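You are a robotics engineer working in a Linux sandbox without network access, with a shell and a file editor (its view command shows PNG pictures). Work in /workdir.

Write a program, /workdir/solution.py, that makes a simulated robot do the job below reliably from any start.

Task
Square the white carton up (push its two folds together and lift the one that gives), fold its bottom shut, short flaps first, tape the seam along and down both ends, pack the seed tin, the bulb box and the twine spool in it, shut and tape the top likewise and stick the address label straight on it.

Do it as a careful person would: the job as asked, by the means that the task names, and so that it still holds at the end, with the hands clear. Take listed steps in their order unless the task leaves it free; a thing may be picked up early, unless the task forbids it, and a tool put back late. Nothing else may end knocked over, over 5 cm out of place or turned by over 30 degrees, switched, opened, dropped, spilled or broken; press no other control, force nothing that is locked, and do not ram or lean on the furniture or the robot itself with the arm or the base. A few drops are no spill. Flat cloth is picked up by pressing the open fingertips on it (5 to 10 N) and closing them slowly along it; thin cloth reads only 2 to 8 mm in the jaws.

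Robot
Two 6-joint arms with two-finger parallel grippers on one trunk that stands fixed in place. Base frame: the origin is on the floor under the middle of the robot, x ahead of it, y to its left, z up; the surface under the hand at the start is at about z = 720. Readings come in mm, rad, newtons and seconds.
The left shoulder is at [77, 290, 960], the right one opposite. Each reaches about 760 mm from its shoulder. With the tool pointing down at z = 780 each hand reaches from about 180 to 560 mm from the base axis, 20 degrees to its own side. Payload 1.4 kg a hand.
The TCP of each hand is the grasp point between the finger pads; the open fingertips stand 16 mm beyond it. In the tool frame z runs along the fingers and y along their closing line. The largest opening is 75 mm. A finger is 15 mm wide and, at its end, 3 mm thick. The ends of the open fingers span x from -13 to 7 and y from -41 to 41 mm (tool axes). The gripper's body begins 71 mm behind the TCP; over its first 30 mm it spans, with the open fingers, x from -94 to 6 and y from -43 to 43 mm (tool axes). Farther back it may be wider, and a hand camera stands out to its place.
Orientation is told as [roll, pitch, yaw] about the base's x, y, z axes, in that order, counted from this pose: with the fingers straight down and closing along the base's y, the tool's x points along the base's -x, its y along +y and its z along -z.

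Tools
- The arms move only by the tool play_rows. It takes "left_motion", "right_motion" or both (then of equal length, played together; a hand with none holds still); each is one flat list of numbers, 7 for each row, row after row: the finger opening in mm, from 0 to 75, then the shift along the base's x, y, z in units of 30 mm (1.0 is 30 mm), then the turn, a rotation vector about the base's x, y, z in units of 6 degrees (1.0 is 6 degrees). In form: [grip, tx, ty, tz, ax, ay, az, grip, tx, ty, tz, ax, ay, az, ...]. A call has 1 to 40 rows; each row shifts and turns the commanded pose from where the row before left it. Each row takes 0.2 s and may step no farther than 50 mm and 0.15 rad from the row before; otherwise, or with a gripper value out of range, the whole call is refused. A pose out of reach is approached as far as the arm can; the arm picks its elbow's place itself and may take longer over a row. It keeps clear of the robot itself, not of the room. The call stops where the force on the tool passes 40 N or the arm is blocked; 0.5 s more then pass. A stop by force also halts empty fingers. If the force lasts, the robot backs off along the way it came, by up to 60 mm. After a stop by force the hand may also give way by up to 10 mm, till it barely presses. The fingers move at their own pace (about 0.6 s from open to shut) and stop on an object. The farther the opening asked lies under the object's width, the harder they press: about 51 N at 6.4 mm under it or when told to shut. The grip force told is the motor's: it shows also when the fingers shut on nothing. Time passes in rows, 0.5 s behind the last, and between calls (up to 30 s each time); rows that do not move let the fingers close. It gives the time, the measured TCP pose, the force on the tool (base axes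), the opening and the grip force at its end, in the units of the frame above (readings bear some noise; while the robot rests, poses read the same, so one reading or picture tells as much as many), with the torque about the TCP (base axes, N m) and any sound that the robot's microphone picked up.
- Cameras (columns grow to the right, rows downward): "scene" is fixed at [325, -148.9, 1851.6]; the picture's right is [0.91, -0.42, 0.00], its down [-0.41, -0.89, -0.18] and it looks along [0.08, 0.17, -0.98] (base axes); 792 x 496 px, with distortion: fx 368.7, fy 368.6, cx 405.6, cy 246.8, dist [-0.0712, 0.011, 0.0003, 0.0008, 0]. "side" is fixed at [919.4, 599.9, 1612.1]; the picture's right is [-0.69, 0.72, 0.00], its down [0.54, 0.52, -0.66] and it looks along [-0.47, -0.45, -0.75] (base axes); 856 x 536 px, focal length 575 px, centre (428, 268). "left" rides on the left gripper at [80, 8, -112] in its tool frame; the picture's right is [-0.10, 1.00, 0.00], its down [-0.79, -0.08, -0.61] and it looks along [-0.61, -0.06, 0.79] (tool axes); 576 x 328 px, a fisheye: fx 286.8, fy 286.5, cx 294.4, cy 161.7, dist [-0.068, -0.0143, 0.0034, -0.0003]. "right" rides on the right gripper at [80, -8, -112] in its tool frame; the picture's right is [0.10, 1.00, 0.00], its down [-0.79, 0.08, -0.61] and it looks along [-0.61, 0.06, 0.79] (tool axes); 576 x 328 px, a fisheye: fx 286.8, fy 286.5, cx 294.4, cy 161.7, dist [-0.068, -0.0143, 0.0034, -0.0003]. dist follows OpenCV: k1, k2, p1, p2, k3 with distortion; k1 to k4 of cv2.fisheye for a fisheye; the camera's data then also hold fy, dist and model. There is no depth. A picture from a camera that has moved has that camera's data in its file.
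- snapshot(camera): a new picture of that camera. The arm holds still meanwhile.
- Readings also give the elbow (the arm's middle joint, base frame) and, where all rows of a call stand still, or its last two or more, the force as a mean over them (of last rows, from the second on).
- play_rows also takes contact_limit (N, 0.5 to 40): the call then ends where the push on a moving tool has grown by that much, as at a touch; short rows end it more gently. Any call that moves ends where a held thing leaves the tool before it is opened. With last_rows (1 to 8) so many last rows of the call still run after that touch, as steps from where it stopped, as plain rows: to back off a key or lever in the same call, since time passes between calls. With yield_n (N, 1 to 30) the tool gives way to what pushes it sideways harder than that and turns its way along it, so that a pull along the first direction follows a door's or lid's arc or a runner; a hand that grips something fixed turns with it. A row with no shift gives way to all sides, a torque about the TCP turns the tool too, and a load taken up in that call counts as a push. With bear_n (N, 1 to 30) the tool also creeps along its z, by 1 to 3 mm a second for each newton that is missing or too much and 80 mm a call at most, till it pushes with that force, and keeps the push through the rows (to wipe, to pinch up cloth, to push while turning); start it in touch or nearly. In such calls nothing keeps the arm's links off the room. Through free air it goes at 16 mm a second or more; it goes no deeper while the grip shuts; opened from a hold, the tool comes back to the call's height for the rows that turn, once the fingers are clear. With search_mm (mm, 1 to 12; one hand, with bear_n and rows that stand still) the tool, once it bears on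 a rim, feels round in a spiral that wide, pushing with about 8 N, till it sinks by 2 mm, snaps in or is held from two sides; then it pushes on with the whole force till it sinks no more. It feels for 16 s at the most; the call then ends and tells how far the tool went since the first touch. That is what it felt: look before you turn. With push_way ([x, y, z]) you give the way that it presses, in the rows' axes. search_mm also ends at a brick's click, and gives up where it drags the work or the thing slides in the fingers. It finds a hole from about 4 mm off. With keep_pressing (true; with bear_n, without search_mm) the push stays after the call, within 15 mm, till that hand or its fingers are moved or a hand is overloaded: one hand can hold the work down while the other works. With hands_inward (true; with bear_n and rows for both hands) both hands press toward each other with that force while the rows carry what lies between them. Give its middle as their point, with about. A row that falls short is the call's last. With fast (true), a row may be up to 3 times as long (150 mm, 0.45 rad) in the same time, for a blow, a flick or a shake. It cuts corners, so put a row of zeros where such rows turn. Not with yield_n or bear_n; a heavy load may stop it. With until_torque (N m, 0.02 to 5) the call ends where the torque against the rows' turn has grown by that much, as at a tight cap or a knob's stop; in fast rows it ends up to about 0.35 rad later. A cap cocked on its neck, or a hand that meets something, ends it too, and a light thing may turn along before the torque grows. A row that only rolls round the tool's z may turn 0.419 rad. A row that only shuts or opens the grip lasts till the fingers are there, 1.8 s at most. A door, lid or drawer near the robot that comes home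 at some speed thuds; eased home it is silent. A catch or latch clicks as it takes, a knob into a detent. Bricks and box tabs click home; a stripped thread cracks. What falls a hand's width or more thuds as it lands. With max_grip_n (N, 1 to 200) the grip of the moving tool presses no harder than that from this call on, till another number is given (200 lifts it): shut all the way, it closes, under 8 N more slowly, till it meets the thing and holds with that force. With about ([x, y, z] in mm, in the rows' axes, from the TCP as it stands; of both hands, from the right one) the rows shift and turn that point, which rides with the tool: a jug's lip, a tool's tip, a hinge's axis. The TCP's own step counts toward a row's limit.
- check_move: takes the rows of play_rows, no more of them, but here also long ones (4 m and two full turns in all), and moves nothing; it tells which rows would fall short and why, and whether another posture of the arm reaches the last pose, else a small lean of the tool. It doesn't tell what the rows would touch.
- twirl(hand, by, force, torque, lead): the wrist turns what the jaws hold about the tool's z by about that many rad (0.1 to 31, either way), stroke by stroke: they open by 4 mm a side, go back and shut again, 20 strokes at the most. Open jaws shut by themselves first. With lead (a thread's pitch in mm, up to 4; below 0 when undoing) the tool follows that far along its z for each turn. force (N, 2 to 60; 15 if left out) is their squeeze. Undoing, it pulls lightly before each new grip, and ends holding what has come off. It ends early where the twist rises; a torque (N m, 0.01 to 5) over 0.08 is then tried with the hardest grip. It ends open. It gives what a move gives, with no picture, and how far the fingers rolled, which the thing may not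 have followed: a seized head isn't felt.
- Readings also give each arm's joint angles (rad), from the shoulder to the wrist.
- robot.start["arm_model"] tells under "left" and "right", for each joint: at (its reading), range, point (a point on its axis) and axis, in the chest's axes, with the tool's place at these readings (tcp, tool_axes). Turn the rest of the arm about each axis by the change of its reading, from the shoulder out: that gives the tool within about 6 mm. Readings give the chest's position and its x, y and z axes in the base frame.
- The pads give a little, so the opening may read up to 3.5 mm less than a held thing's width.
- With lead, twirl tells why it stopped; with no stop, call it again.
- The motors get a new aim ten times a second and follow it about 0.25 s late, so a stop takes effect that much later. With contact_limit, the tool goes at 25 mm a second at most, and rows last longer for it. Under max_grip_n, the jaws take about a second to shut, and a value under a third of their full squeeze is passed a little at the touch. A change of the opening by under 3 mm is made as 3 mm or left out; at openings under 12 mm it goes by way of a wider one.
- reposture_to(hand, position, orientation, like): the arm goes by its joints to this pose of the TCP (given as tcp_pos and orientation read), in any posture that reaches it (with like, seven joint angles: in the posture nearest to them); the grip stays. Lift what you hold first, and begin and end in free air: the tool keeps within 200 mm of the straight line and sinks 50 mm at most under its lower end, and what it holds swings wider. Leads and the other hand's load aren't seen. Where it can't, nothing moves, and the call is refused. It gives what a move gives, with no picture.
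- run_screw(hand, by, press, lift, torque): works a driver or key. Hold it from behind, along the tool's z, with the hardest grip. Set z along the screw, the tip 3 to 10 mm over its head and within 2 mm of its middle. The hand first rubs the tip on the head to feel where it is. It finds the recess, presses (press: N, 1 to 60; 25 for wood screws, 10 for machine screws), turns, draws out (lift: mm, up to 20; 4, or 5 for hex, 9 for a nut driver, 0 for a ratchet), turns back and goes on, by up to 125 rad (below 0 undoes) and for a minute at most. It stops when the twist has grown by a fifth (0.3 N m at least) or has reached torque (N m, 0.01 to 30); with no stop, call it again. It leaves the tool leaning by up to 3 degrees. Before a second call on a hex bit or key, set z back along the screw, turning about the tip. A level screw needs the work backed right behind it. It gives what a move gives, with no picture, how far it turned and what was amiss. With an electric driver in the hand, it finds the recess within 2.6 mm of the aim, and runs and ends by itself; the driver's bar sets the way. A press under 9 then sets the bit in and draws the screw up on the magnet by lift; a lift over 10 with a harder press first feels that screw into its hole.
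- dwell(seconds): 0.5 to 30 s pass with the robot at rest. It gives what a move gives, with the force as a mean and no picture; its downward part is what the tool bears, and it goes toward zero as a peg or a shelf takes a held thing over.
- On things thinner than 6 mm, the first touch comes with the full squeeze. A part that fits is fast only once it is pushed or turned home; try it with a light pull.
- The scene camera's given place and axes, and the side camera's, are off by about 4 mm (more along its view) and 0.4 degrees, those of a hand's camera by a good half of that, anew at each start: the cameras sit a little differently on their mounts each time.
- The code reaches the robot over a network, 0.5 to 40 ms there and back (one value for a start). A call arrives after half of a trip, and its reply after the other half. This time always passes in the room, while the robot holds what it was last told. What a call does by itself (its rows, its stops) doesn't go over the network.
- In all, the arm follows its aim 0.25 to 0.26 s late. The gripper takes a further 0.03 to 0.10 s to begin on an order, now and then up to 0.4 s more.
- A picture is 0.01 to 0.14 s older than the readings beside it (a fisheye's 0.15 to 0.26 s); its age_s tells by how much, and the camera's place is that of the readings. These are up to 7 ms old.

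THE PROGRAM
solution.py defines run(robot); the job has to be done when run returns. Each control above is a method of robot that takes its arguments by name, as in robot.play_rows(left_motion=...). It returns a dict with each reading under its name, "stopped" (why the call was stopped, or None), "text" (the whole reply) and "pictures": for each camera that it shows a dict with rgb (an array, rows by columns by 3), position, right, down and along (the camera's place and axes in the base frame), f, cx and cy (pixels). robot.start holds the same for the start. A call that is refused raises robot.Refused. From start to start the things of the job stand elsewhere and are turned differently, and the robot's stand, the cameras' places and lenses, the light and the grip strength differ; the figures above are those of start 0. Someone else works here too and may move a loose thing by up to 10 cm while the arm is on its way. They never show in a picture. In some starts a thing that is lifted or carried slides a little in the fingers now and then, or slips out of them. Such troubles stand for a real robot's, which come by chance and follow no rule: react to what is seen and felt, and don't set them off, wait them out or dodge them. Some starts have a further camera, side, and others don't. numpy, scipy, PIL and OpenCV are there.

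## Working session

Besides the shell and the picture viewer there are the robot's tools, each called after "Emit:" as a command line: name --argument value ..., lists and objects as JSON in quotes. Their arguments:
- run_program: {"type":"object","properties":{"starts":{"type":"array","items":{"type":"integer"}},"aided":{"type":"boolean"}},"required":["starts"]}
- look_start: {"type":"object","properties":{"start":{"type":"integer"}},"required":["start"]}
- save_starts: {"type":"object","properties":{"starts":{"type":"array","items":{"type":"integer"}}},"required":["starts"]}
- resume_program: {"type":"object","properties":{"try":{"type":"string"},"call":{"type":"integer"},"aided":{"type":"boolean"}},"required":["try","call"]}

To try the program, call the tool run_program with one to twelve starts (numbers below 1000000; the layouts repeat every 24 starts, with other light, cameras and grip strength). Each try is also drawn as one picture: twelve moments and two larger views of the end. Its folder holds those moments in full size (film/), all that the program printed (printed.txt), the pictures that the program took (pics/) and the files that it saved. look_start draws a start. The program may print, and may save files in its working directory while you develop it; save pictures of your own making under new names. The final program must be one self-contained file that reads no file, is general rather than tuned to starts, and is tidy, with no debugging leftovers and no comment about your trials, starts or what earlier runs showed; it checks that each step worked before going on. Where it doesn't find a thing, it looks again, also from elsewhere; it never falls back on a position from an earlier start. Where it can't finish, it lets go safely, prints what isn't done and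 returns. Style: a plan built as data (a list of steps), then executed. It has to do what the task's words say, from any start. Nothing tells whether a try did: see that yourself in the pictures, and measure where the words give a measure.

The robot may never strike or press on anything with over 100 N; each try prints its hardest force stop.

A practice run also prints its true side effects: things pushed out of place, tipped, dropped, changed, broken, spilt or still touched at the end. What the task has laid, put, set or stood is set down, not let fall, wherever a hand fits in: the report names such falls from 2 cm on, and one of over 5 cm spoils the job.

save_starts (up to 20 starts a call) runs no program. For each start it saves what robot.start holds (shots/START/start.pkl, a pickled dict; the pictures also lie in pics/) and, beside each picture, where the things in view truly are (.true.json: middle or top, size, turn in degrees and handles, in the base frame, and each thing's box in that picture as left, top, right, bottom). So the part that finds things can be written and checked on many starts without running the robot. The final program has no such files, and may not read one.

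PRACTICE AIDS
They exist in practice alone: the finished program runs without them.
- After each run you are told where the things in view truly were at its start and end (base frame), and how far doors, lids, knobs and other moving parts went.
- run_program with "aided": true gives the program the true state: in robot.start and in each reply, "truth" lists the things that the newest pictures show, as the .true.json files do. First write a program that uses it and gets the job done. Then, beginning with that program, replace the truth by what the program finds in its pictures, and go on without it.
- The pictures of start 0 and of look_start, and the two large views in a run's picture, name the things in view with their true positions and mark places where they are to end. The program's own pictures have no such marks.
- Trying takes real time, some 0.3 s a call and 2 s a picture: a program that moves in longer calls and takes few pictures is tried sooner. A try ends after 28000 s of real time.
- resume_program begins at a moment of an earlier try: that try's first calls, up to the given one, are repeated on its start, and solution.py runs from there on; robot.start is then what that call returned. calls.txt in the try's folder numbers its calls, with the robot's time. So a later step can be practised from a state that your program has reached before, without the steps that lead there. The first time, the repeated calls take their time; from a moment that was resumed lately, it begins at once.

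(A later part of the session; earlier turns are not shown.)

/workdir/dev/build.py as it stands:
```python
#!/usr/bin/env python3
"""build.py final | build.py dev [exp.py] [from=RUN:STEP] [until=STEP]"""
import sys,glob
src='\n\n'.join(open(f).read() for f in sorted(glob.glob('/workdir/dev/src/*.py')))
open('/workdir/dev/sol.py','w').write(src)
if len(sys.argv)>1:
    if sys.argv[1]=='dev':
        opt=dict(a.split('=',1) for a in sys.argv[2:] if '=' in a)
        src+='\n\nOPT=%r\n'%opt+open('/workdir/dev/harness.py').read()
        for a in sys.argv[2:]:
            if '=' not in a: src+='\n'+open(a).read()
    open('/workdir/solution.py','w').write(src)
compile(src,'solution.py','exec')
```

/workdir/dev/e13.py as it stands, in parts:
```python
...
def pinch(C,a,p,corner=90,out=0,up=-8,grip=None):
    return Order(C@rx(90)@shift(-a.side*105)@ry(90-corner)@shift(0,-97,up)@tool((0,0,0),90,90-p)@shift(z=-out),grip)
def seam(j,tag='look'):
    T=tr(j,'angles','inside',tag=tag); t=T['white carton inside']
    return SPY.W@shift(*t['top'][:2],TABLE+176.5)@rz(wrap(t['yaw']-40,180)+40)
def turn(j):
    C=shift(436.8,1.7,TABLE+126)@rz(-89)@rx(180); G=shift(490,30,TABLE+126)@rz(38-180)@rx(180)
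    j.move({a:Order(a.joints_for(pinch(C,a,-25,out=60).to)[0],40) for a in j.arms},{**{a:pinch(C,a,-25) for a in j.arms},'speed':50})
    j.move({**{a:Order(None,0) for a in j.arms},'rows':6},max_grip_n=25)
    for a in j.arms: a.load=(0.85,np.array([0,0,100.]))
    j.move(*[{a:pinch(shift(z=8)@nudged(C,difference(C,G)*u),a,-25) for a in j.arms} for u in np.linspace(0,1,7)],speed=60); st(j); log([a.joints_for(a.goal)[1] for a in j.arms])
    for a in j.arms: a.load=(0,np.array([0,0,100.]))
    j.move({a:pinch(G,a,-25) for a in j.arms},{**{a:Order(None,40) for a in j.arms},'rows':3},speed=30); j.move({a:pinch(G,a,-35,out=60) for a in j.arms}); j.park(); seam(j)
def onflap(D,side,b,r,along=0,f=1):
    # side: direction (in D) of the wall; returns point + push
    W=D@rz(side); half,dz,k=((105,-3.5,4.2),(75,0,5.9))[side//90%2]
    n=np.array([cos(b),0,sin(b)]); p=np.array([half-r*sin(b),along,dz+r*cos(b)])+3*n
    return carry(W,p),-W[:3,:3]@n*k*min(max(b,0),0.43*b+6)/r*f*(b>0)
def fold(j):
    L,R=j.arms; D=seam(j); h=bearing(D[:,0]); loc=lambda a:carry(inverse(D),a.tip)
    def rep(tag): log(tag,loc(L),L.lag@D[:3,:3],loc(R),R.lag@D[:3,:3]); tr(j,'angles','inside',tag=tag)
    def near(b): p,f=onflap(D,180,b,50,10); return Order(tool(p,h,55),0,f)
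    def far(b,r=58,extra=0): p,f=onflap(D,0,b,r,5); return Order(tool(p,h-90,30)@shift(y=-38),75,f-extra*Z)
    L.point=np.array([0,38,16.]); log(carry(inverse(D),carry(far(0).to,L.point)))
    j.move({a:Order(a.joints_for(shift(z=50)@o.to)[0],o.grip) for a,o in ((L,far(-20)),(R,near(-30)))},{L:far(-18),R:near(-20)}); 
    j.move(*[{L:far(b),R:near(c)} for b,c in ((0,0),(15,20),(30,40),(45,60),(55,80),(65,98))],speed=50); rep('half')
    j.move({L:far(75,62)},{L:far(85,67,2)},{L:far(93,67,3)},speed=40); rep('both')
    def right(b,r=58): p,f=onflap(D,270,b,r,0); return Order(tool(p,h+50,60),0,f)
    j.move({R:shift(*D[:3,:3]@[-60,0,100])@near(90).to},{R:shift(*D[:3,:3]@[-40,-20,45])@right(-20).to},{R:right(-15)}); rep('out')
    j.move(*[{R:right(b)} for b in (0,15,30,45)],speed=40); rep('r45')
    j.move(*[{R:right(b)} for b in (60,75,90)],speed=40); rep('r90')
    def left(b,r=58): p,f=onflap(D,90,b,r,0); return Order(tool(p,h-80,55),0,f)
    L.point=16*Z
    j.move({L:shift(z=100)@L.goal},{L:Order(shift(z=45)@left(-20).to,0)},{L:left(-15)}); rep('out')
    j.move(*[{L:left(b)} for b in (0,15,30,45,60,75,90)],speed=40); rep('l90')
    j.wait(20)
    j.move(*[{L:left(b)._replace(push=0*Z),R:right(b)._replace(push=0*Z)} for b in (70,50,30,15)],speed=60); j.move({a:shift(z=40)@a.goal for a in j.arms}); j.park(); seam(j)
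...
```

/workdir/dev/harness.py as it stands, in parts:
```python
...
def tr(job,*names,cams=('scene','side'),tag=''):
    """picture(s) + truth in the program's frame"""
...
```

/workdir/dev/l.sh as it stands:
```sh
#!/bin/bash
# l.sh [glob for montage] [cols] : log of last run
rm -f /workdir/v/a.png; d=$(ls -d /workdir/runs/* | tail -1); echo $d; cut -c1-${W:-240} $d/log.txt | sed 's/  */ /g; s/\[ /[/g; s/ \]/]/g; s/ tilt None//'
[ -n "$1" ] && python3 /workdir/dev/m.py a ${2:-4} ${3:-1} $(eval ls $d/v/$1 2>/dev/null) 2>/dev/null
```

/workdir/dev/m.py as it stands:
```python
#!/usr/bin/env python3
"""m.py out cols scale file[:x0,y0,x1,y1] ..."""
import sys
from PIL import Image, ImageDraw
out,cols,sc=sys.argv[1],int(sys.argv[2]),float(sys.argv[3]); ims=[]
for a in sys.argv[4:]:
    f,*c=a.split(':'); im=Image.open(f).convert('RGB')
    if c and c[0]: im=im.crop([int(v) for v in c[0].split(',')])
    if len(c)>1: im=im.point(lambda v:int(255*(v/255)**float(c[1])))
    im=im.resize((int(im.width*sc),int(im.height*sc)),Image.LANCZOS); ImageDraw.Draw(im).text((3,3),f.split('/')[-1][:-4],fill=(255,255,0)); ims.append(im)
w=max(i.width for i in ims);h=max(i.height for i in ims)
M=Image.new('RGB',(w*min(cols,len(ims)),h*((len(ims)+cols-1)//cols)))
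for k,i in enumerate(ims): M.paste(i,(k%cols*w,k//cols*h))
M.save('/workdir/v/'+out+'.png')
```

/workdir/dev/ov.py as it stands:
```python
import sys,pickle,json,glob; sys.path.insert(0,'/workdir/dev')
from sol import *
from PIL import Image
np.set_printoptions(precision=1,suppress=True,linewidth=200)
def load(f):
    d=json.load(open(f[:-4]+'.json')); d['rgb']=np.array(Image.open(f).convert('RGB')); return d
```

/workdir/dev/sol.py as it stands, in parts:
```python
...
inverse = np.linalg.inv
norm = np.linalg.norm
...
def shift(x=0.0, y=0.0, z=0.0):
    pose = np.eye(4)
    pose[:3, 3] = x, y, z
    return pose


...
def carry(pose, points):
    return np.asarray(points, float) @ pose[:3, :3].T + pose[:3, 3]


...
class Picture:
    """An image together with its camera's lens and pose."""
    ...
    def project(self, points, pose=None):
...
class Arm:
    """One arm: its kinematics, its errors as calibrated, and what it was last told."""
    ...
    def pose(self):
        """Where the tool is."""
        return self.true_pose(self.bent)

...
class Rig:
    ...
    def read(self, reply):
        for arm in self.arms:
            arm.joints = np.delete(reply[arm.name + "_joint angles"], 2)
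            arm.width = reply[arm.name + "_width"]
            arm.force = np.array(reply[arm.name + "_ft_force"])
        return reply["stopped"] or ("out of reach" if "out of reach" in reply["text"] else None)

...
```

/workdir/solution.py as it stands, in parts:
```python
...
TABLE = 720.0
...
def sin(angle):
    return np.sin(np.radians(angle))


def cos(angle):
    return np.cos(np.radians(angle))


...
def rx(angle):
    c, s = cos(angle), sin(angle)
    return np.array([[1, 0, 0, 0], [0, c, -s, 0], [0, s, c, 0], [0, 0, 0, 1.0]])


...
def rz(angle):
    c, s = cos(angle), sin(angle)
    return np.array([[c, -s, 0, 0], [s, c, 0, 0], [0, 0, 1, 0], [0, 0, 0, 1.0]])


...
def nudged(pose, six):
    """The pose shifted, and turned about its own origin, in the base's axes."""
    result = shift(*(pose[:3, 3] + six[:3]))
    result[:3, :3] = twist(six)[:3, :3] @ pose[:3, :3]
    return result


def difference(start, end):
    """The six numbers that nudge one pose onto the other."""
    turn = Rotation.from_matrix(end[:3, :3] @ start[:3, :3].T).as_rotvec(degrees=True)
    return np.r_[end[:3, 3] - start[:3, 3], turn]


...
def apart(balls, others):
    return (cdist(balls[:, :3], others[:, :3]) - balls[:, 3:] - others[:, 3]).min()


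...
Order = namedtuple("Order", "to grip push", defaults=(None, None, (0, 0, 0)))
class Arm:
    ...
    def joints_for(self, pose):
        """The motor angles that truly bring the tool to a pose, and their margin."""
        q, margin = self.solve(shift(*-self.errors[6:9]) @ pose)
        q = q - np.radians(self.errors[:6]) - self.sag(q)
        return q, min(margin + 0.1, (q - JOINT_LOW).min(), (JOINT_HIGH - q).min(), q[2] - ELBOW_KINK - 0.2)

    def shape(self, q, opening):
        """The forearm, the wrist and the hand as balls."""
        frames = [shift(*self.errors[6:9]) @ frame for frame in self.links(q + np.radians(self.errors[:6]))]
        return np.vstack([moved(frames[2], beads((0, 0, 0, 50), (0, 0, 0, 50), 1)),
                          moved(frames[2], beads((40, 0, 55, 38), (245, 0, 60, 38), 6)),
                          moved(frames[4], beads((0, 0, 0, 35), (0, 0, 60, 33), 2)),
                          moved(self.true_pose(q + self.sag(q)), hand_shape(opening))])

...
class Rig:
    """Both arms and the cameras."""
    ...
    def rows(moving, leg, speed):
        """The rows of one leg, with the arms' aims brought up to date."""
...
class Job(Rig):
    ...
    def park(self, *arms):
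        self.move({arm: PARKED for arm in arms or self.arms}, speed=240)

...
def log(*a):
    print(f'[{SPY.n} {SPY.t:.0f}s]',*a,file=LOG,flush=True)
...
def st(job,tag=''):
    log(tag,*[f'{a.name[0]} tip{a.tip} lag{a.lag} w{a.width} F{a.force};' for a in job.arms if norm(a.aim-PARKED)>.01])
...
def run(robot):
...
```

```bash
cd /workdir; python3 - <<'EOF'
s=open('dev/e13.py').read()
a,b=s.index('def turn'),s.index('def onflap')
t=s[a:b].replace('j.arms','j.arms[:1]').replace('-25','-42').replace('-35','-45').replace('shift(z=8)@','').replace('0.85','0.5')
open('dev/e13.py','w').write(s[:a]+t+s[b:])
EOF
python3 dev/build.py dev dev/e13.py from=045_start9:6
```

```text
(no output)
```

Emit:
resume_program --try "045_start9" --call 116 --aided true

```text
start 9: the program ran to its end; ended at 211 s after 17 calls; force stops 0; side effects: gc carton right bottom is still touched; gc carton left bottom is still touched; picture: runs/054_start9/film.png
truly, at the start (base frame, mm): white carton middle [463.0, 48.0, 722.0], turned -80.0 degrees; seed tin middle [467.0, -377.0, 734.0], turned -94.0 degrees; white carton inside top [419.0, 40.0, 798.0], turned -80.0 degrees; bulb box middle [556.0, -482.0, 740.0], turned -179.0 degrees; twine spool middle [499.0, 547.0, 740.0], turned 79.0 degrees; address label middle [635.0, -251.0, 795.0], turned -99.0 degrees; red tape gun middle [598.0, 292.0, 749.0], turned 7.0 degrees
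truly, at the end (base frame, mm): white carton middle [436.0, 31.0, 846.0], turned -123.0 degrees; seed tin middle [467.0, -377.0, 734.0], turned -94.0 degrees; bulb box middle [556.0, -482.0, 740.0], turned -179.0 degrees; twine spool middle [499.0, 547.0, 740.0], turned 79.0 degrees; address label middle [635.0, -251.0, 795.0], turned -99.0 degrees; white carton left bottom flap middle [545.0, 62.0, 931.0], turned to 4.9 degrees (shut 90.0, open 0.0); white carton back wall middle [540.0, -82.0, 846.0], turned to 104.6 degrees (shut 90.0, open 0.0); white carton left wall middle [547.0, 64.0, 846.0], turned to 75.4 degrees (shut 90.0, open 0.0); white carton back bottom flap middle [540.0, -81.0, 935.0], turned to 0.4 degrees (shut 90.0, open 0.0); white carton front bottom flap middle [436.0, 31.0, 935.0], turned to 0.2 degrees (shut 90.0, open 0.0); white carton right wall middle [430.0, -114.0, 846.0], turned to 75.4 degrees (shut 90.0, open 0.0); white carton right bottom flap middle [430.0, -113.0, 931.0], turned to 1.8 degrees (shut 90.0, open 0.0); white carton back top flap middle [540.0, -81.0, 758.0], turned to 0.5 degrees (shut 90.0, open 0.0); white carton right top flap middle [430.0, -114.0, 762.0], turned to -0.0 degrees (shut 90.0, open 0.0); white carton left top flap middle [547.0, 64.0, 762.0], turned to 0.0 degrees (shut 90.0, open 0.0); white carton front top flap middle [437.0, 31.0, 758.0], turned to 1.2 degrees (shut 90.0, open 0.0)
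truly, parts that move: white carton left bottom flap turns from 90 (shut) to 0 (open) degrees: 0.8 at the start, -1 to 4.9 on the way, 4.9 at the end; white carton left wall turns from 90 (shut) to 0 (open) degrees: 88.5 at the start, 75.4 to 88.5 on the way, 75.4 at the end; white carton front bottom flap turns from 90 (shut) to 0 (open) degrees: 0.2 at the start, 0.2 to 0.2 on the way, 0.2 at the end; white carton back bottom flap turns from 90 (shut) to 0 (open) degrees: 0.4 at the start, 0.4 to 0.4 on the way, 0.4 at the end; white carton back wall turns from 90 (shut) to 0 (open) degrees: 91.5 at the start, 91.5 to 104.6 on the way, 104.6 at the end; white carton left top flap turns from 90 (shut) to 0 (open) degrees: 0 at the start, 0 to 0 on the way, 0 at the end; white carton right bottom flap turns from 90 (shut) to 0 (open) degrees: 0.5 at the start, 0.5 to 4.6 on the way, 1.8 at the end; white carton front top flap turns from 90 (shut) to 0 (open) degrees: 1.4 at the start, 0.9 to 1.4 on the way, 1.2 at the end
EXC
```

```bash
cd /workdir; dev/l.sh '00[1-9]*' 6 .6
```

```text
/workdir/runs/054_start9
[116 177s] == step 6 turn
[119 191s] l tip[566.5 100.4 943.5] lag[1.3 0.6 -0.4] w2.9 F[-8. 0. -3.2];
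[119 191s] [np.float64(0.6834544605238104)]
[124 199s] #0 look | inside [522.8 20.2 891.] yaw -127.0 
[124 199s] == step 7 fold
[126 199s] #1 look | inside [522.8 20.2 891.] yaw -127.0 
[126 199s] [108. 5. 54.5]
[128 208s] half [52.6 10.8 11.5] [1.1 -5.9 12.3] [-69.9 -5.9 -26.] [14.7 -4.1 18.3]
[130 208s] #2 half bw=104.4 ft=1.4 lb=1.6 lw=75.6 rb=1.8 rw=75.6 | inside [494.8 -9.8 891.] yaw -123.0 
[131 210s] both [51.1 11.1 1.5] [-13.1 -6.1 -5.5] [-69.9 -7.3 -25.9] [14.7 -2.7 18.3]
[133 210s] #3 both bw=104.6 ft=1.3 lb=4.9 lw=75.4 rb=1.8 rw=75.4
[133 210s] EXC ['File "solution.py", line 383, in follow', 'path = np.array([self.aim] + self.leg(self.aim, self.aim if order.to is None else order.to, count))', 'File "solution.py", line 371, in leg', 'raise Failed(f"the {self.name} hand c
```

View /workdir/v/a.png

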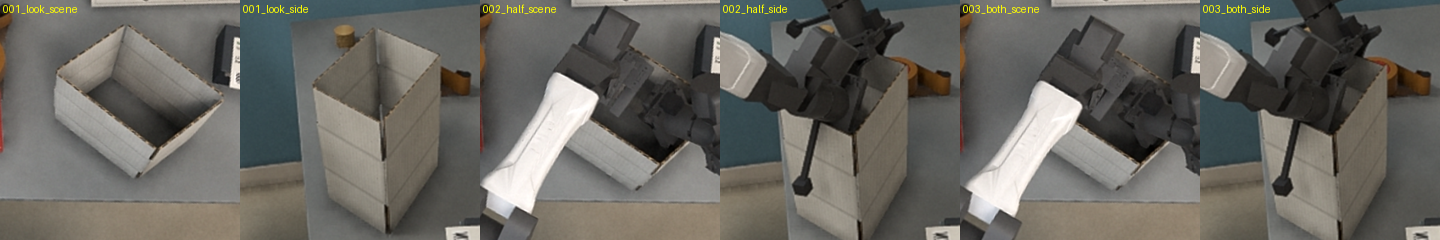

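```bash
cd /workdir
python3 - <<'EOF'
s=open('dev/e13.py').read()
a,b=s.index('def turn'),s.index('def onflap')
t='''def turn(j):
    L,R=j.arms; C=shift(436.8,1.7,TABLE+126)@rz(-89)@rx(180); G=shift(490,30,TABLE+126)@rz(38-180)@rx(180)
    at=lambda u,z=0:shift(z=z)@nudged(C,difference(C,G)*u); p={L:-42,R:-20}
    both=lambda C,**k:{a:pinch(C,a,p[a],**k) for a in j.arms}
    j.move({a:Order(a.joints_for(o.to)[0],40) for a,o in both(C,out=60).items()},{**both(C),'speed':50})
    j.move({**{a:Order(None,0) for a in j.arms},'rows':6},max_grip_n=25)
    for a in j.arms: a.load=(0.85,np.array([0,0,100.]))
    j.move(*[both(at(u,8)) for u in np.linspace(0,1,7)],speed=60); st(j); log([a.joints_for(a.goal)[1] for a in j.arms])
    for a in j.arms: a.load=(0,np.array([0,0,100.]))
    j.move(both(G),{**{a:Order(None,60) for a in j.arms},'rows':3},speed=30); j.move({L:pinch(G,L,-45,out=60),R:nudged(R.goal,np.r_[0,0,50,20*sin(38),-20*cos(38),0])}); j.park(); seam(j)
'''
s=s[:a]+t+s[b:]
open('dev/e13.py','w').write(s)
EOF
cat > dev/dry.py <<'EOF'
"""dry run of solution.py (dev build) with an ideal robot: finds reach errors and python errors. truth from last calls.pkl of the from-run"""
import sys,os,pickle,numpy as np,glob,importlib.util
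os.makedirs('/tmp/dry',exist_ok=True); os.chdir('/tmp/dry')
sp=importlib.util.spec_from_file_location('solution','/workdir/solution.py'); S=importlib.util.module_from_spec(sp); sys.modules['solution']=S; sp.loader.exec_module(S)
worst=[]
def move(self,*legs,speed=150.,**o):
    moving=[a for a in self.arms if any(a in l for l in legs)]
    for l in legs:
        q0={a:a.aim for a in self.arms}; self.rows(moving,l,l.get('speed',speed))
        for a in self.arms: a.joints=a.aim; a.width=a.grip
        m=min(a.joints_for(a.goal)[1] for a in moving)
        d=min(S.apart(*[a.shape(q0[a]+(a.aim-q0[a])*u,a.grip) for a in self.arms]) for u in (.25,.5,.75,1))
        if m<.1 or d<15: print('line',sys._getframe(1).f_lineno,sys._getframe(1).f_code.co_name,'margin',round(m,2),'apart',round(d),[np.degrees(a.aim).round() for a in moving])
S.Rig.move=move; S.Rig.wait=lambda *a,**k:None; S.Rig.settle=lambda *a,**k:None
S.tr=lambda *a,**k:{}
exec(' '.join(sys.argv[1:]),S.__dict__)
class R: start={}; Refused=KeyError
S.run(R); print([l for l in open('log.txt') if 'EXC' in l])
EOF
python3 dev/build.py dev dev/e13.py from=045_start9:6; python3 dev/dry.py 'seam=lambda *a,**k: shift(490,30,TABLE+176.5)@rz(38)'
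```

```text
line 754 turn margin 0.06 apart 88 [array([ 16.,  39.,  63.,  44.,  66., -28.]), array([ 41.,  37.,  56.,  84., 108.,  95.])]
line 756 turn margin 0.1 apart 88 [array([ 16.,  39.,  64.,  42.,  66., -28.]), array([ 41.,  37.,  59.,  82., 108.,  95.])]
line 756 turn margin 0.1 apart 88 [array([ 16.,  39.,  64.,  42.,  66., -28.]), array([ 41.,  37.,  59.,  82., 108.,  95.])]
line 768 fold margin -0.12 apart 172 [array([ 20.,  55.,  18.,  81.,  74., -28.]), array([ 34., -11., 126.,   7.,  85.,  -0.])]
line 770 fold margin 0.81 apart 13 [array([ 29.,  37.,  74.,  42.,  78., -19.])]
line 773 fold margin 0.57 apart 11 [array([ 20.,  37.,  75.,  32.,  34., -50.])]
line 774 fold margin 0.58 apart 3 [array([ 21.,  36.,  78.,  28.,  35., -48.])]
line 774 fold margin 0.58 apart -6 [array([ 22.,  37.,  82.,  24.,  36., -47.])]
line 774 fold margin 0.59 apart -13 [array([ 22.,  37.,  84.,  20.,  36., -46.])]
line 777 fold margin 0.39 apart -10 [array([ 29.,  38.,  49.,  66.,  78., -19.])]
[]
```

```bash
cd /workdir; sed -i 's/tool(p,h-90,30)@shift/tool(p,h-90,np.interp(b,[20,80],[45,30]))@shift/; s/onflap(D,270,b,r,0)/onflap(D,270,b,r,-25)/; s/onflap(D,90,b,r,0); return Order(tool(p,h-80,55)/onflap(D,90,b,r,-25); return Order(tool(p,h-90,55)/' dev/e13.py
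python3 dev/build.py dev dev/e13.py from=045_start9:6; python3 dev/dry.py 'seam=lambda *a,**k: shift(490,30,TABLE+176.5)@rz(38)'
```

```text
line 754 turn margin 0.06 apart 88 [array([ 16.,  39.,  63.,  44.,  66., -28.]), array([ 41.,  37.,  56.,  84., 108.,  95.])]
line 756 turn margin 0.1 apart 88 [array([ 16.,  39.,  64.,  42.,  66., -28.]), array([ 41.,  37.,  59.,  82., 108.,  95.])]
line 756 turn margin 0.1 apart 88 [array([ 16.,  39.,  64.,  42.,  66., -28.]), array([ 41.,  37.,  59.,  82., 108.,  95.])]
line 770 fold margin 0.81 apart 13 [array([ 29.,  37.,  74.,  42.,  78., -19.])]
line 774 fold margin 0.57 apart 12 [array([ 20.,  31.,  87.,  26.,  35., -49.])]
line 774 fold margin 0.58 apart 5 [array([ 21.,  32.,  90.,  22.,  35., -48.])]
line 774 fold margin 0.58 apart 1 [array([ 21.,  33.,  92.,  18.,  35., -48.])]
line 777 fold margin 0.39 apart 6 [array([ 29.,  38.,  49.,  66.,  78., -19.])]
[]
```

Emit:
resume_program --try "045_start9" --call 116 --aided true

```text
start 9: the program ran to its end; ended at 260 s after 38 calls; force stops 0; side effects: gc carton left bottom is still touched; gc carton left top is still touched; gc carton front top is still touched; picture: runs/055_start9/film.png
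truly, at the start (base frame, mm): white carton middle [463.0, 48.0, 722.0], turned -80.0 degrees; seed tin middle [467.0, -377.0, 734.0], turned -94.0 degrees; white carton inside top [419.0, 40.0, 798.0], turned -80.0 degrees; bulb box middle [556.0, -482.0, 740.0], turned -179.0 degrees; twine spool middle [499.0, 547.0, 740.0], turned 79.0 degrees; address label middle [635.0, -251.0, 795.0], turned -99.0 degrees; red tape gun middle [598.0, 292.0, 749.0], turned 7.0 degrees
truly, at the end (base frame, mm): white carton middle [276.0, 443.0, 947.0], turned -6.0 degrees; seed tin middle [467.0, -377.0, 734.0], turned -94.0 degrees; white carton inside top [286.0, 532.0, 950.0], turned -6.0 degrees; bulb box middle [556.0, -482.0, 740.0], turned -179.0 degrees; twine spool middle [499.0, 547.0, 740.0], turned 79.0 degrees; address label middle [635.0, -251.0, 795.0], turned -99.0 degrees; white carton left bottom flap middle [220.0, 550.0, 995.0], turned to 5.1 degrees (shut 90.0, open 0.0); white carton front bottom flap middle [287.0, 484.0, 1025.0], turned to 0.1 degrees (shut 90.0, open 0.0); white carton left wall middle [207.0, 513.0, 920.0], turned to 64.0 degrees (shut 90.0, open 0.0); white carton back bottom flap middle [360.0, 599.0, 956.0], turned to 0.7 degrees (shut 90.0, open 0.0); white carton left top flap middle [199.0, 474.0, 845.0], turned to 3.3 degrees (shut 90.0, open 0.0); white carton back wall middle [349.0, 559.0, 877.0], turned to 116.0 degrees (shut 90.0, open 0.0); white carton right bottom flap middle [428.0, 528.0, 979.0], turned to -0.1 degrees (shut 90.0, open 0.0); white carton front top flap middle [266.0, 403.0, 868.0], turned to 0.9 degrees (shut 90.0, open 0.0); white carton right wall middle [418.0, 489.0, 904.0], turned to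 64.0 degrees (shut 90.0, open 0.0); white carton back top flap middle [338.0, 516.0, 800.0], turned to 4.5 degrees (shut 90.0, open 0.0)
truly, parts that move: white carton left bottom flap turns from 90 (shut) to 0 (open) degrees: 0.8 at the start, -5.2 to 9.6 on the way, 5.1 at the end; white carton right bottom flap turns from 90 (shut) to 0 (open) degrees: 0.5 at the start, -0.1 to 4.3 on the way, -0.1 at the end; white carton left wall turns from 90 (shut) to 0 (open) degrees: 88.5 at the start, 33.3 to 119.6 on the way, 64 at the end; white carton right wall turns from 90 (shut) to 0 (open) degrees: 88.5 at the start, 33.3 to 119.6 on the way, 64 at the end; white carton front bottom flap turns from 90 (shut) to 0 (open) degrees: 0.2 at the start, -10.9 to 1.7 on the way, 0.1 at the end; white carton back bottom flap turns from 90 (shut) to 0 (open) degrees: 0.4 at the start, -2.7 to 3.5 on the way, 0.7 at the end; white carton back wall turns from 90 (shut) to 0 (open) degrees: 91.5 at the start, 60.4 to 146.7 on the way, 116 at the end; white carton left top flap turns from 90 (shut) to 0 (open) degrees: 0 at the start, -6 to 3.3 on the way, 3.3 at the end
```

```bash
cd /workdir; dev/l.sh '00[1-9]*' 6 .6
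```

```text
/workdir/runs/055_start9
[116 177s] == step 6 turn
[119 191s] l tip[568.6 102.7 952.3] lag[-0.7 -1.7 -1.2] w2.9 F[-8.3 1.5 -3.3]; r tip[402.4 -33.3 953.7] lag[-0.3 4.8 -2.8] w2.9 F[-5.8 -6.7 -3.7];
[119 191s] [np.float64(0.651438680411206), np.float64(0.06037951107644646)]
[124 200s] #0 look | inside [498.9 27.2 891.] yaw -139.0 
[124 200s] == step 7 fold
[126 200s] #1 look | inside [498.9 27.2 891.] yaw -139.0 
[126 200s] [108. 5. 54.5]
[128 210s] half [81.2 0.6 45.9] [-27.5 4.4 -22.1] [-48.6 -21.3 16.3] [-6.6 11.3 -23.9]
[130 210s] #2 half bb=-2.1 bt=1.6 bw=146 fb=-10.6 ft=-4.7 lb=7.5 lw=34 rb=4.3 rw=34 | inside [566.9 65.1 891.] yaw -100.0 
[131 212s] both [82.3 -4.6 43.5] [-44.4 9.6 -47.4] [-45.5 -25.8 15.2] [-9.7 15.8 -22.8]
[133 212s] #3 both bb=-1.7 bt=1.5 bw=146.7 fb=-10.9 ft=-12 lb=8.3 lw=33.3 rb=3.8 rw=33.3 | inside [573.9 64.1 891.] yaw -100.0 
[134 217s] out [46.7 -3.9 3.8] [-8.7 8.9 -7.8] [-24.8 -93.6 59.6] [-0.3 0.7 -4.4]
[136 217s] #4 out bb=0.8 bw=136.6 fb=-1.3 ft=6 lb=3.2 lw=43.4 rb=1.4 rw=43.4 | inside [508.9 51.2 891.] yaw -95.0 
[137 220s] r45 [48.2 -1.8 2.9] [-10.3 6.8 -6.9] [-23.2 -43.9 41.2] [-1.9 7.9 1.9]
[139 220s] #5 r45 bb=3.5 bt=-1.4 bw=116.9 ft=6.3 lb=3.3 lt=-1.5 lw=63.1 rw=63.1 | inside [466.9 37.2 891.] yaw -115.0 
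[140 222s] r90 [54.3 9.3 0.9] [-16.3 -4.4 -4.9] [-32.1 -37.7 -4.3] [7. 20.7 7.2]
[142 222s] #6 r90 bb=1.6 bt=-3.7 bw=112 fb=1.7 lb=1.9 lt=-1.9 lw=68 rw=68 | inside [451.9 42.3 891.] yaw -120.0 
[143 226s] out [27. 95. 53.5] [-2. -2.1 1.8] [-34.8 -22. -22.2] [9.7 5. 25.1]
[145 226s] #7 out bb=1.5 bt=-1.2 bw=109.7 fb=1.4 lb=1.8 lt=-1.4 lw=70.3 rw=70.3 | inside [428.9 47.3 891.] yaw -120.0 
[146 230s] l90 [42.2 5.9 46.] [-17.2 11.1 -43.] [-35.9 -30.2 -26.6] [10.8 13.2 29.5]
[148 230s] #8 l90 bb=-2.6 bt=16.9 bw=61.7 fb=1.4 lb=9.6 lt=-5.7 lw=118.3 rw=118.3 | inside [386.8 26.3 912.] yaw -169.0 
[154 260s] #9 look bb=0.7 bt=4.5 bw=116 ft=0.9 lb=5.1 lt=3.3 lw=64 rw=64 | inside [280.4 532.4 950.] yaw -6.0 
[154 260s] == end 8
```

View /workdir/v/a.png

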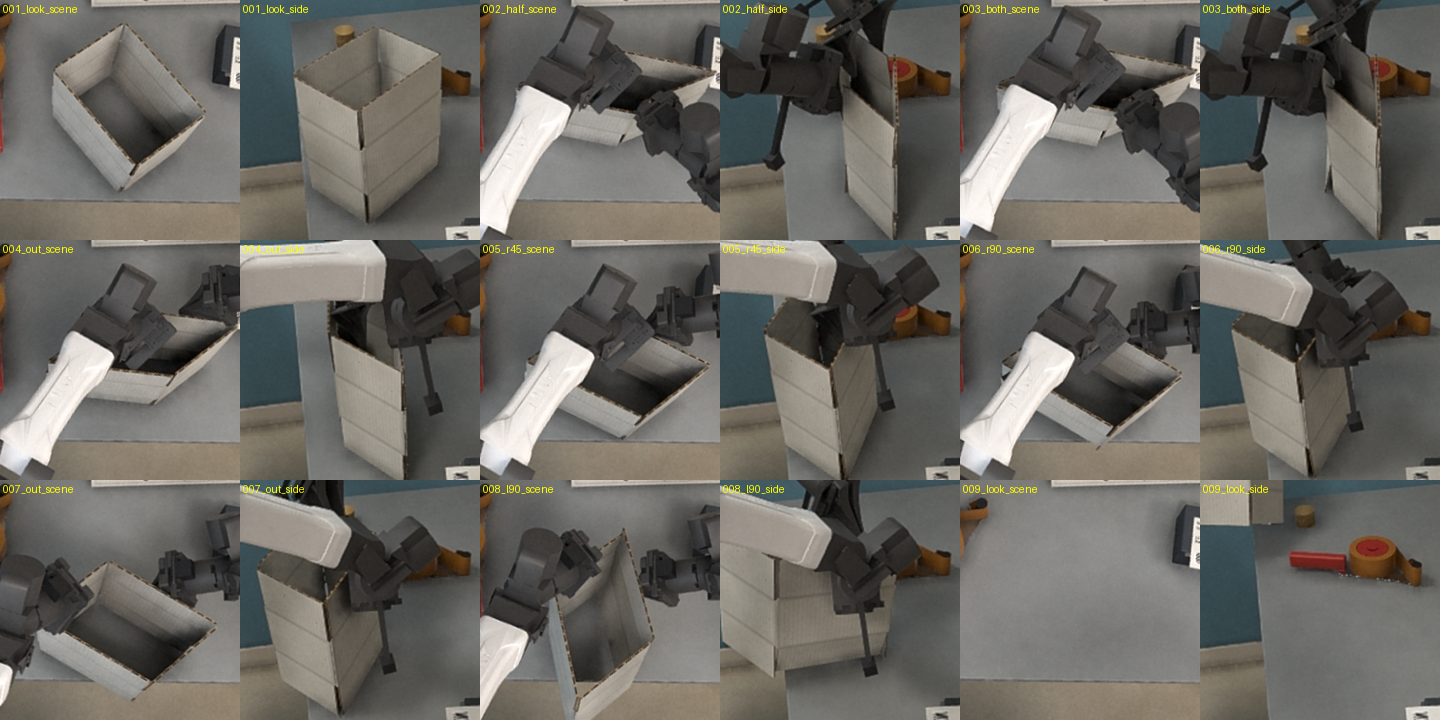

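```bash
cd /workdir; python3 - <<'EOF'
s=open('dev/e13.py').read()
a=s.index("    j.move({a:Order(a.joints_for(shift(z=50)@o.to)[0],o.grip)"); b=s.index("    j.move({L:far(75,62)}")
t='''    j.move({a:Order(a.joints_for(shift(z=50)@o.to)[0],o.grip) for a,o in ((L,far(-20)),(R,near(-30)))}); rep('hover'); j.move({L:far(-18),R:near(-20)}); rep('at')
    for b,c in ((0,0),(15,20),(30,40),(45,60),(55,80),(65,98)): j.move({L:far(b),R:near(c)},speed=50); rep(f'h{b}')
    return
'''
open('dev/e14.py','w').write(s[:a]+t+s[b:])
EOF
python3 dev/build.py dev dev/e14.py from=055_start9:7
```

```text
(no output)
```

Emit:
resume_program --try "055_start9" --call 124 --aided true

```text
start 9: the program ran to its end; ended at 216 s after 26 calls; force stops 0; side effects: gc carton is still touched; gc carton left bottom is still touched; gc carton front bottom is still touched; picture: runs/056_start9/film.png
truly, at the start (base frame, mm): white carton middle [463.0, 48.0, 722.0], turned -80.0 degrees; seed tin middle [467.0, -377.0, 734.0], turned -94.0 degrees; white carton inside top [419.0, 40.0, 798.0], turned -80.0 degrees; bulb box middle [556.0, -482.0, 740.0], turned -179.0 degrees; twine spool middle [499.0, 547.0, 740.0], turned 79.0 degrees; address label middle [635.0, -251.0, 795.0], turned -99.0 degrees; red tape gun middle [598.0, 292.0, 749.0], turned 7.0 degrees
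truly, at the end (base frame, mm): white carton middle [492.0, 69.0, 846.0], turned -101.0 degrees; seed tin middle [467.0, -377.0, 734.0], turned -94.0 degrees; white carton inside top [567.0, 54.0, 891.0], turned -101.0 degrees; bulb box middle [556.0, -482.0, 740.0], turned -179.0 degrees; twine spool middle [499.0, 547.0, 740.0], turned 79.0 degrees; address label middle [635.0, -251.0, 795.0], turned -99.0 degrees; white carton front bottom flap middle [486.0, 70.0, 934.0], turned to -8.9 degrees (shut 90.0, open 0.0); white carton left bottom flap middle [544.0, 103.0, 931.0], turned to 7.0 degrees (shut 90.0, open 0.0); white carton right bottom flap middle [506.0, -102.0, 931.0], turned to 1.4 degrees (shut 90.0, open 0.0); white carton right wall middle [506.0, -103.0, 846.0], turned to 37.3 degrees (shut 90.0, open 0.0); white carton back bottom flap middle [562.0, -66.0, 935.0], turned to -0.0 degrees (shut 90.0, open 0.0); white carton back wall middle [562.0, -66.0, 847.0], turned to 142.7 degrees (shut 90.0, open 0.0); white carton left wall middle [549.0, 105.0, 846.0], turned to 37.3 degrees (shut 90.0, open 0.0); white carton right top flap middle [506.0, -103.0, 761.0], turned to 0.0 degrees (shut 90.0, open 0.0); white carton back top flap middle [562.0, -66.0, 758.0], turned to 1.2 degrees (shut 90.0, open 0.0); white carton front top flap middle [488.0, 70.0, 757.0], turned to -7.5 degrees (shut 90.0, open 0.0)
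truly, parts that move: white carton left bottom flap turns from 90 (shut) to 0 (open) degrees: 0.8 at the start, -0.4 to 8.1 on the way, 7 at the end; white carton right bottom flap turns from 90 (shut) to 0 (open) degrees: 0.5 at the start, 0.5 to 6.2 on the way, 1.4 at the end; white carton left wall turns from 90 (shut) to 0 (open) degrees: 88.5 at the start, 37.3 to 89.4 on the way, 37.3 at the end; white carton right wall turns from 90 (shut) to 0 (open) degrees: 88.5 at the start, 37.3 to 89.4 on the way, 37.3 at the end; white carton front bottom flap turns from 90 (shut) to 0 (open) degrees: 0.2 at the start, -8.9 to 0.2 on the way, -8.9 at the end; white carton back bottom flap turns from 90 (shut) to 0 (open) degrees: 0.4 at the start, -0 to 0.4 on the way, -0 at the end; white carton back wall turns from 90 (shut) to 0 (open) degrees: 91.5 at the start, 90.6 to 142.7 on the way, 142.7 at the end; white carton left top flap turns from 90 (shut) to 0 (open) degrees: 0 at the start, 0 to 0 on the way, -0 at the end
```

```bash
cd /workdir; dev/l.sh '00[1-6]*' 6 .6
```

```text
/workdir/runs/056_start9
[124 200s] == step 7 fold
[126 200s] #0 look | inside [498.9 27.2 891.] yaw -139.0 
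[126 200s] [108. 5. 54.5]
[127 206s] hover [124.5 7.6 98.5] [3.2 -2.6 1.6] [-131.7 -8.2 88.5] [-0.9 -1.7 -0.4]
[129 206s] #1 hover bw=92.7 ft=1.2 lw=87.3 rb=1.3 rw=87.3 | inside [498.9 27.2 891.] yaw -139.0 
[130 207s] at [121.2 9.4 49.1] [4.6 -4.4 1.7] [-129.4 -8.5 34.9] [4.4 -1.5 7.4]
[132 207s] #2 at bw=92.7 ft=1.2 lw=87.3 rb=1.3 rw=87.3 | inside [498.9 27.2 891.] yaw -139.0 
[133 208s] h0 [111.2 7.9 52.] [-3.2 -2.9 2.6] [-110.4 -11.4 43.2] [2.3 1.4 3.1]
[135 208s] #3 h0 bw=93.8 ft=1.2 lb=1.5 lw=86.2 rb=1.5 rw=86.2 | inside [504.9 29.2 891.] yaw -137.0 
[136 210s] h15 [102.9 8.1 52.6] [-10. -3.1 0.7] [-95.2 -11.5 38.3] [4.4 1.6 6.1]
[138 210s] #4 h15 bt=1.5 bw=114.2 ft=1.2 lb=5.7 lw=65.8 rb=5.2 rw=65.8 | inside [546.8 24.2 891.] yaw -116.0 
[139 211s] h30 [94.7 6.6 51.8] [-16. -1.6 -3.6] [-85.3 -14.8 25.9] [10.1 4.8 10.6]
[141 211s] #5 h30 bw=124.2 fb=-3.7 lb=6.1 lw=55.8 rb=2.9 rw=55.8 | inside [554.9 30.2 891.] yaw -112.0 
[142 213s] h45 [81.9 6.5 50.8] [-15.8 -1.5 -11.1] [-80.5 -15.4 3.6] [17.2 5.4 20.4]
[144 213s] #6 h45 bt=1.3 bw=133.4 fb=-4.2 lb=8.1 lw=46.6 rb=2.3 rw=46.6 | inside [553.9 43.2 891.] yaw -106.0 
[145 214s] h55 [78.2 4.6 47.6] [-18.9 0.3 -15.3] [-76.3 -18. -6.9] [19.9 8. 14.9]
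[147 214s] #7 h55 bt=1.3 bw=137.6 fb=-5.8 ft=-2.8 lb=7.7 lw=42.4 rb=1.4 rw=42.4 | inside [554.9 49.2 891.] yaw -103.0 
[148 216s] h65 [77.8 1.3 44.2] [-24.1 3.6 -20.4] [-68.1 -21.9 -8.7] [12.9 11.9 1.1]
[150 216s] #8 h65 bt=1.2 bw=142.7 fb=-8.9 ft=-7.5 lb=7 lw=37.3 rb=1.4 rw=37.3 | inside [560.9 55.1 891.] yaw -101.0 
[150 216s] == end 8
```

View /workdir/v/a.png

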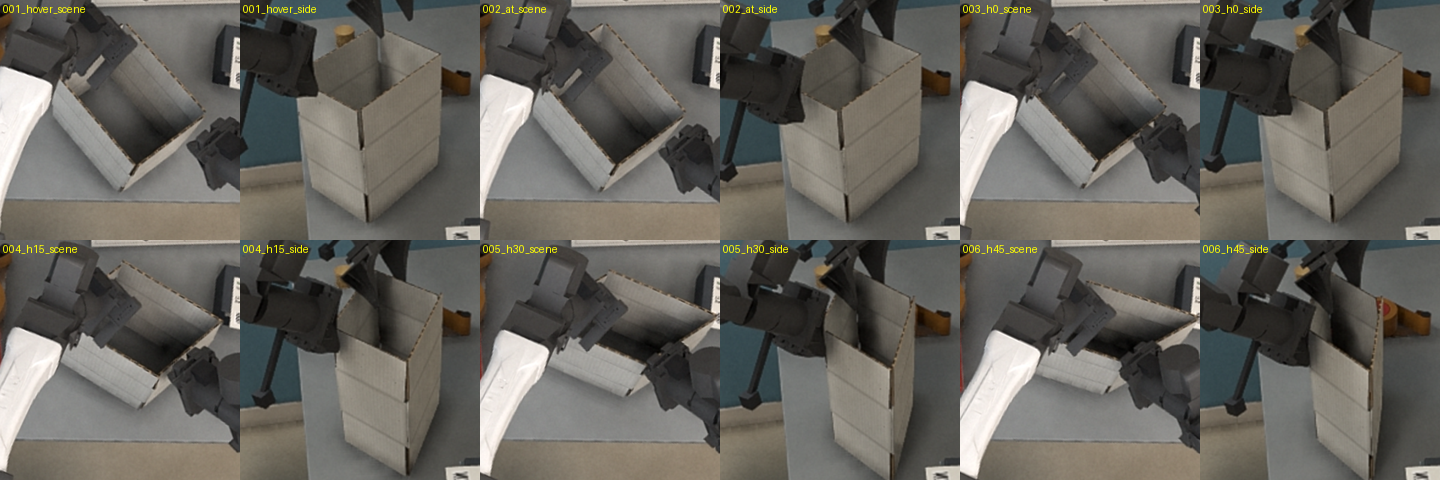

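```bash
cd /workdir; cat > dev/shp.py <<'EOF'
"""shp.py RUN nth(tr index list) : overlay arm shapes on scene/side pictures"""
from ov import *
run=sys.argv[1]; d=f'/workdir/runs/{run}'; calls=pickle.load(open(d+'/calls.pkl','rb')); S=pickle.load(open(sorted(glob.glob(d+'/state*.pkl'))[-1],'rb'))
arms=Arm('left',1),Arm('right',-1)
for a,s in zip(arms,S['arms']): a.errors=s['errors']
files=sorted(glob.glob(d+'/pics/*.png')); snaps=[];last=None
for n,name,k,r in calls:
    if name=='snapshot': snaps.append((k['camera'],last))
    else: last=r
files=files[-len(snaps):]; ims=[]; ctr=np.array(eval(sys.argv[3]),float); rad=float(sys.argv[4])
for i in eval(sys.argv[2]):
    p=Picture(load(files[i])); r=snaps[i][1]; u,v=p.project(ctr); h=p.focal[0]*rad/norm(p.pose[:3,3]-ctr); k=300/h
    M=np.array([[k,0,300-k*u],[0,k,300-k*v]]); im=cv2.warpAffine((255*(p.rgb/255)**.6).astype(np.uint8),M,(600,600),flags=cv2.INTER_CUBIC)
    for a in arms:
        B=a.shape(np.delete(r[a.name+'_joint angles'],2),r[a.name+'_width']); P=B[:,:3] if snaps[i][0]=='scene' else carry(inverse(S['W']),B[:,:3])
        for b,px in zip(B,p.project(P)): cv2.circle(im,tuple(int(x) for x in M@[*px,1]),2,(255,255,0),-1)
    ims.append(im)
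Image.fromarray(np.hstack(ims)).save('/workdir/v/a.png')
EOF
cd dev; python3 shp.py 056_start9 '[6,7]' '[450,-10,950]' 200
```

```text
(no output)
```

View /workdir/v/a.png

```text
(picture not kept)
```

```bash
cd /workdir
python3 - <<'EOF'
s=open('dev/e14.py').read()
a=s.index("    j.move({a:Order(a.joints_for(shift(z=50)@o.to)[0],o.grip)"); b=s.index("    return\n",a)
t='''    def rep(tag): log(tag,loc(L),loc(R),L.force@D[:3,:3],R.force@D[:3,:3]); tr(j,'angles','right wall','back wall',tag=tag,cams=('side',))
    j.move({a:Order(a.joints_for(shift(z=50)@o.to)[0],o.grip) for a,o in ((L,far(-20)),(R,near(-30)))}); j.move({L:far(-18),R:near(-20)}); rep('at')
    for b in (-8,-4,0,3,6,9,12,15,18): j.move({L:far(b),R:near(b*1.3)},speed=10); rep(f'h{b}')
    tr(j,cams=('left','right'))
'''
open('dev/e14.py','w').write(s[:a]+t+s[b:])
EOF
python3 dev/build.py dev dev/e14.py from=055_start9:7
```

```text
(no output)
```

Emit:
resume_program --try "055_start9" --call 124 --aided true

```text
start 9: the program ran to its end; ended at 218 s after 25 calls; force stops 0; side effects: gc carton left bottom is still touched; gc carton front bottom is still touched; gc carton right bottom is still touched; picture: runs/057_start9/film.png
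truly, at the start (base frame, mm): white carton middle [463.0, 48.0, 722.0], turned -80.0 degrees; seed tin middle [467.0, -377.0, 734.0], turned -94.0 degrees; white carton inside top [419.0, 40.0, 798.0], turned -80.0 degrees; bulb box middle [556.0, -482.0, 740.0], turned -179.0 degrees; twine spool middle [499.0, 547.0, 740.0], turned 79.0 degrees; address label middle [635.0, -251.0, 795.0], turned -99.0 degrees; red tape gun middle [598.0, 292.0, 749.0], turned 7.0 degrees
truly, at the end (base frame, mm): white carton middle [485.0, 54.0, 846.0], turned -114.0 degrees; seed tin middle [467.0, -377.0, 734.0], turned -94.0 degrees; white carton inside top [555.0, 23.0, 891.0], turned -114.0 degrees; bulb box middle [556.0, -482.0, 740.0], turned -179.0 degrees; twine spool middle [499.0, 547.0, 740.0], turned 79.0 degrees; address label middle [635.0, -251.0, 795.0], turned -99.0 degrees; white carton left bottom flap middle [576.0, 91.0, 931.0], turned to 4.1 degrees (shut 90.0, open 0.0); white carton front bottom flap middle [484.0, 55.0, 935.0], turned to -0.8 degrees (shut 90.0, open 0.0); white carton right bottom flap middle [491.0, -101.0, 931.0], turned to 2.7 degrees (shut 90.0, open 0.0); white carton left wall middle [578.0, 93.0, 846.0], turned to 62.9 degrees (shut 90.0, open 0.0); white carton right wall middle [490.0, -102.0, 846.0], turned to 62.9 degrees (shut 90.0, open 0.0); white carton back bottom flap middle [583.0, -63.0, 935.0], turned to 0.2 degrees (shut 90.0, open 0.0); white carton back wall middle [583.0, -63.0, 846.0], turned to 117.1 degrees (shut 90.0, open 0.0); white carton right top flap middle [490.0, -102.0, 762.0], turned to 0.0 degrees (shut 90.0, open 0.0); white carton left top flap middle [578.0, 93.0, 762.0], turned to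 -0.0 degrees (shut 90.0, open 0.0); white carton front top flap middle [485.0, 54.0, 758.0], turned to 0.8 degrees (shut 90.0, open 0.0)
truly, parts that move: white carton right bottom flap turns from 90 (shut) to 0 (open) degrees: 1.3 at the start, 1.3 to 5 on the way, 2.7 at the end; white carton left bottom flap turns from 90 (shut) to 0 (open) degrees: -0.2 at the start, -0.2 to 4.8 on the way, 4.1 at the end; white carton front bottom flap turns from 90 (shut) to 0 (open) degrees: 0.2 at the start, -0.8 to 0.2 on the way, -0.8 at the end; white carton back bottom flap turns from 90 (shut) to 0 (open) degrees: 0.4 at the start, 0.2 to 0.4 on the way, 0.2 at the end; white carton right wall turns from 90 (shut) to 0 (open) degrees: 87.3 at the start, 62.9 to 87.3 on the way, 62.9 at the end; white carton left wall turns from 90 (shut) to 0 (open) degrees: 87.3 at the start, 62.9 to 87.3 on the way, 62.9 at the end; white carton back wall turns from 90 (shut) to 0 (open) degrees: 92.7 at the start, 92.7 to 117.1 on the way, 117.1 at the end; white carton right top flap turns from 90 (shut) to 0 (open) degrees: 0 at the start, 0 to 0 on the way, 0 at the end
```

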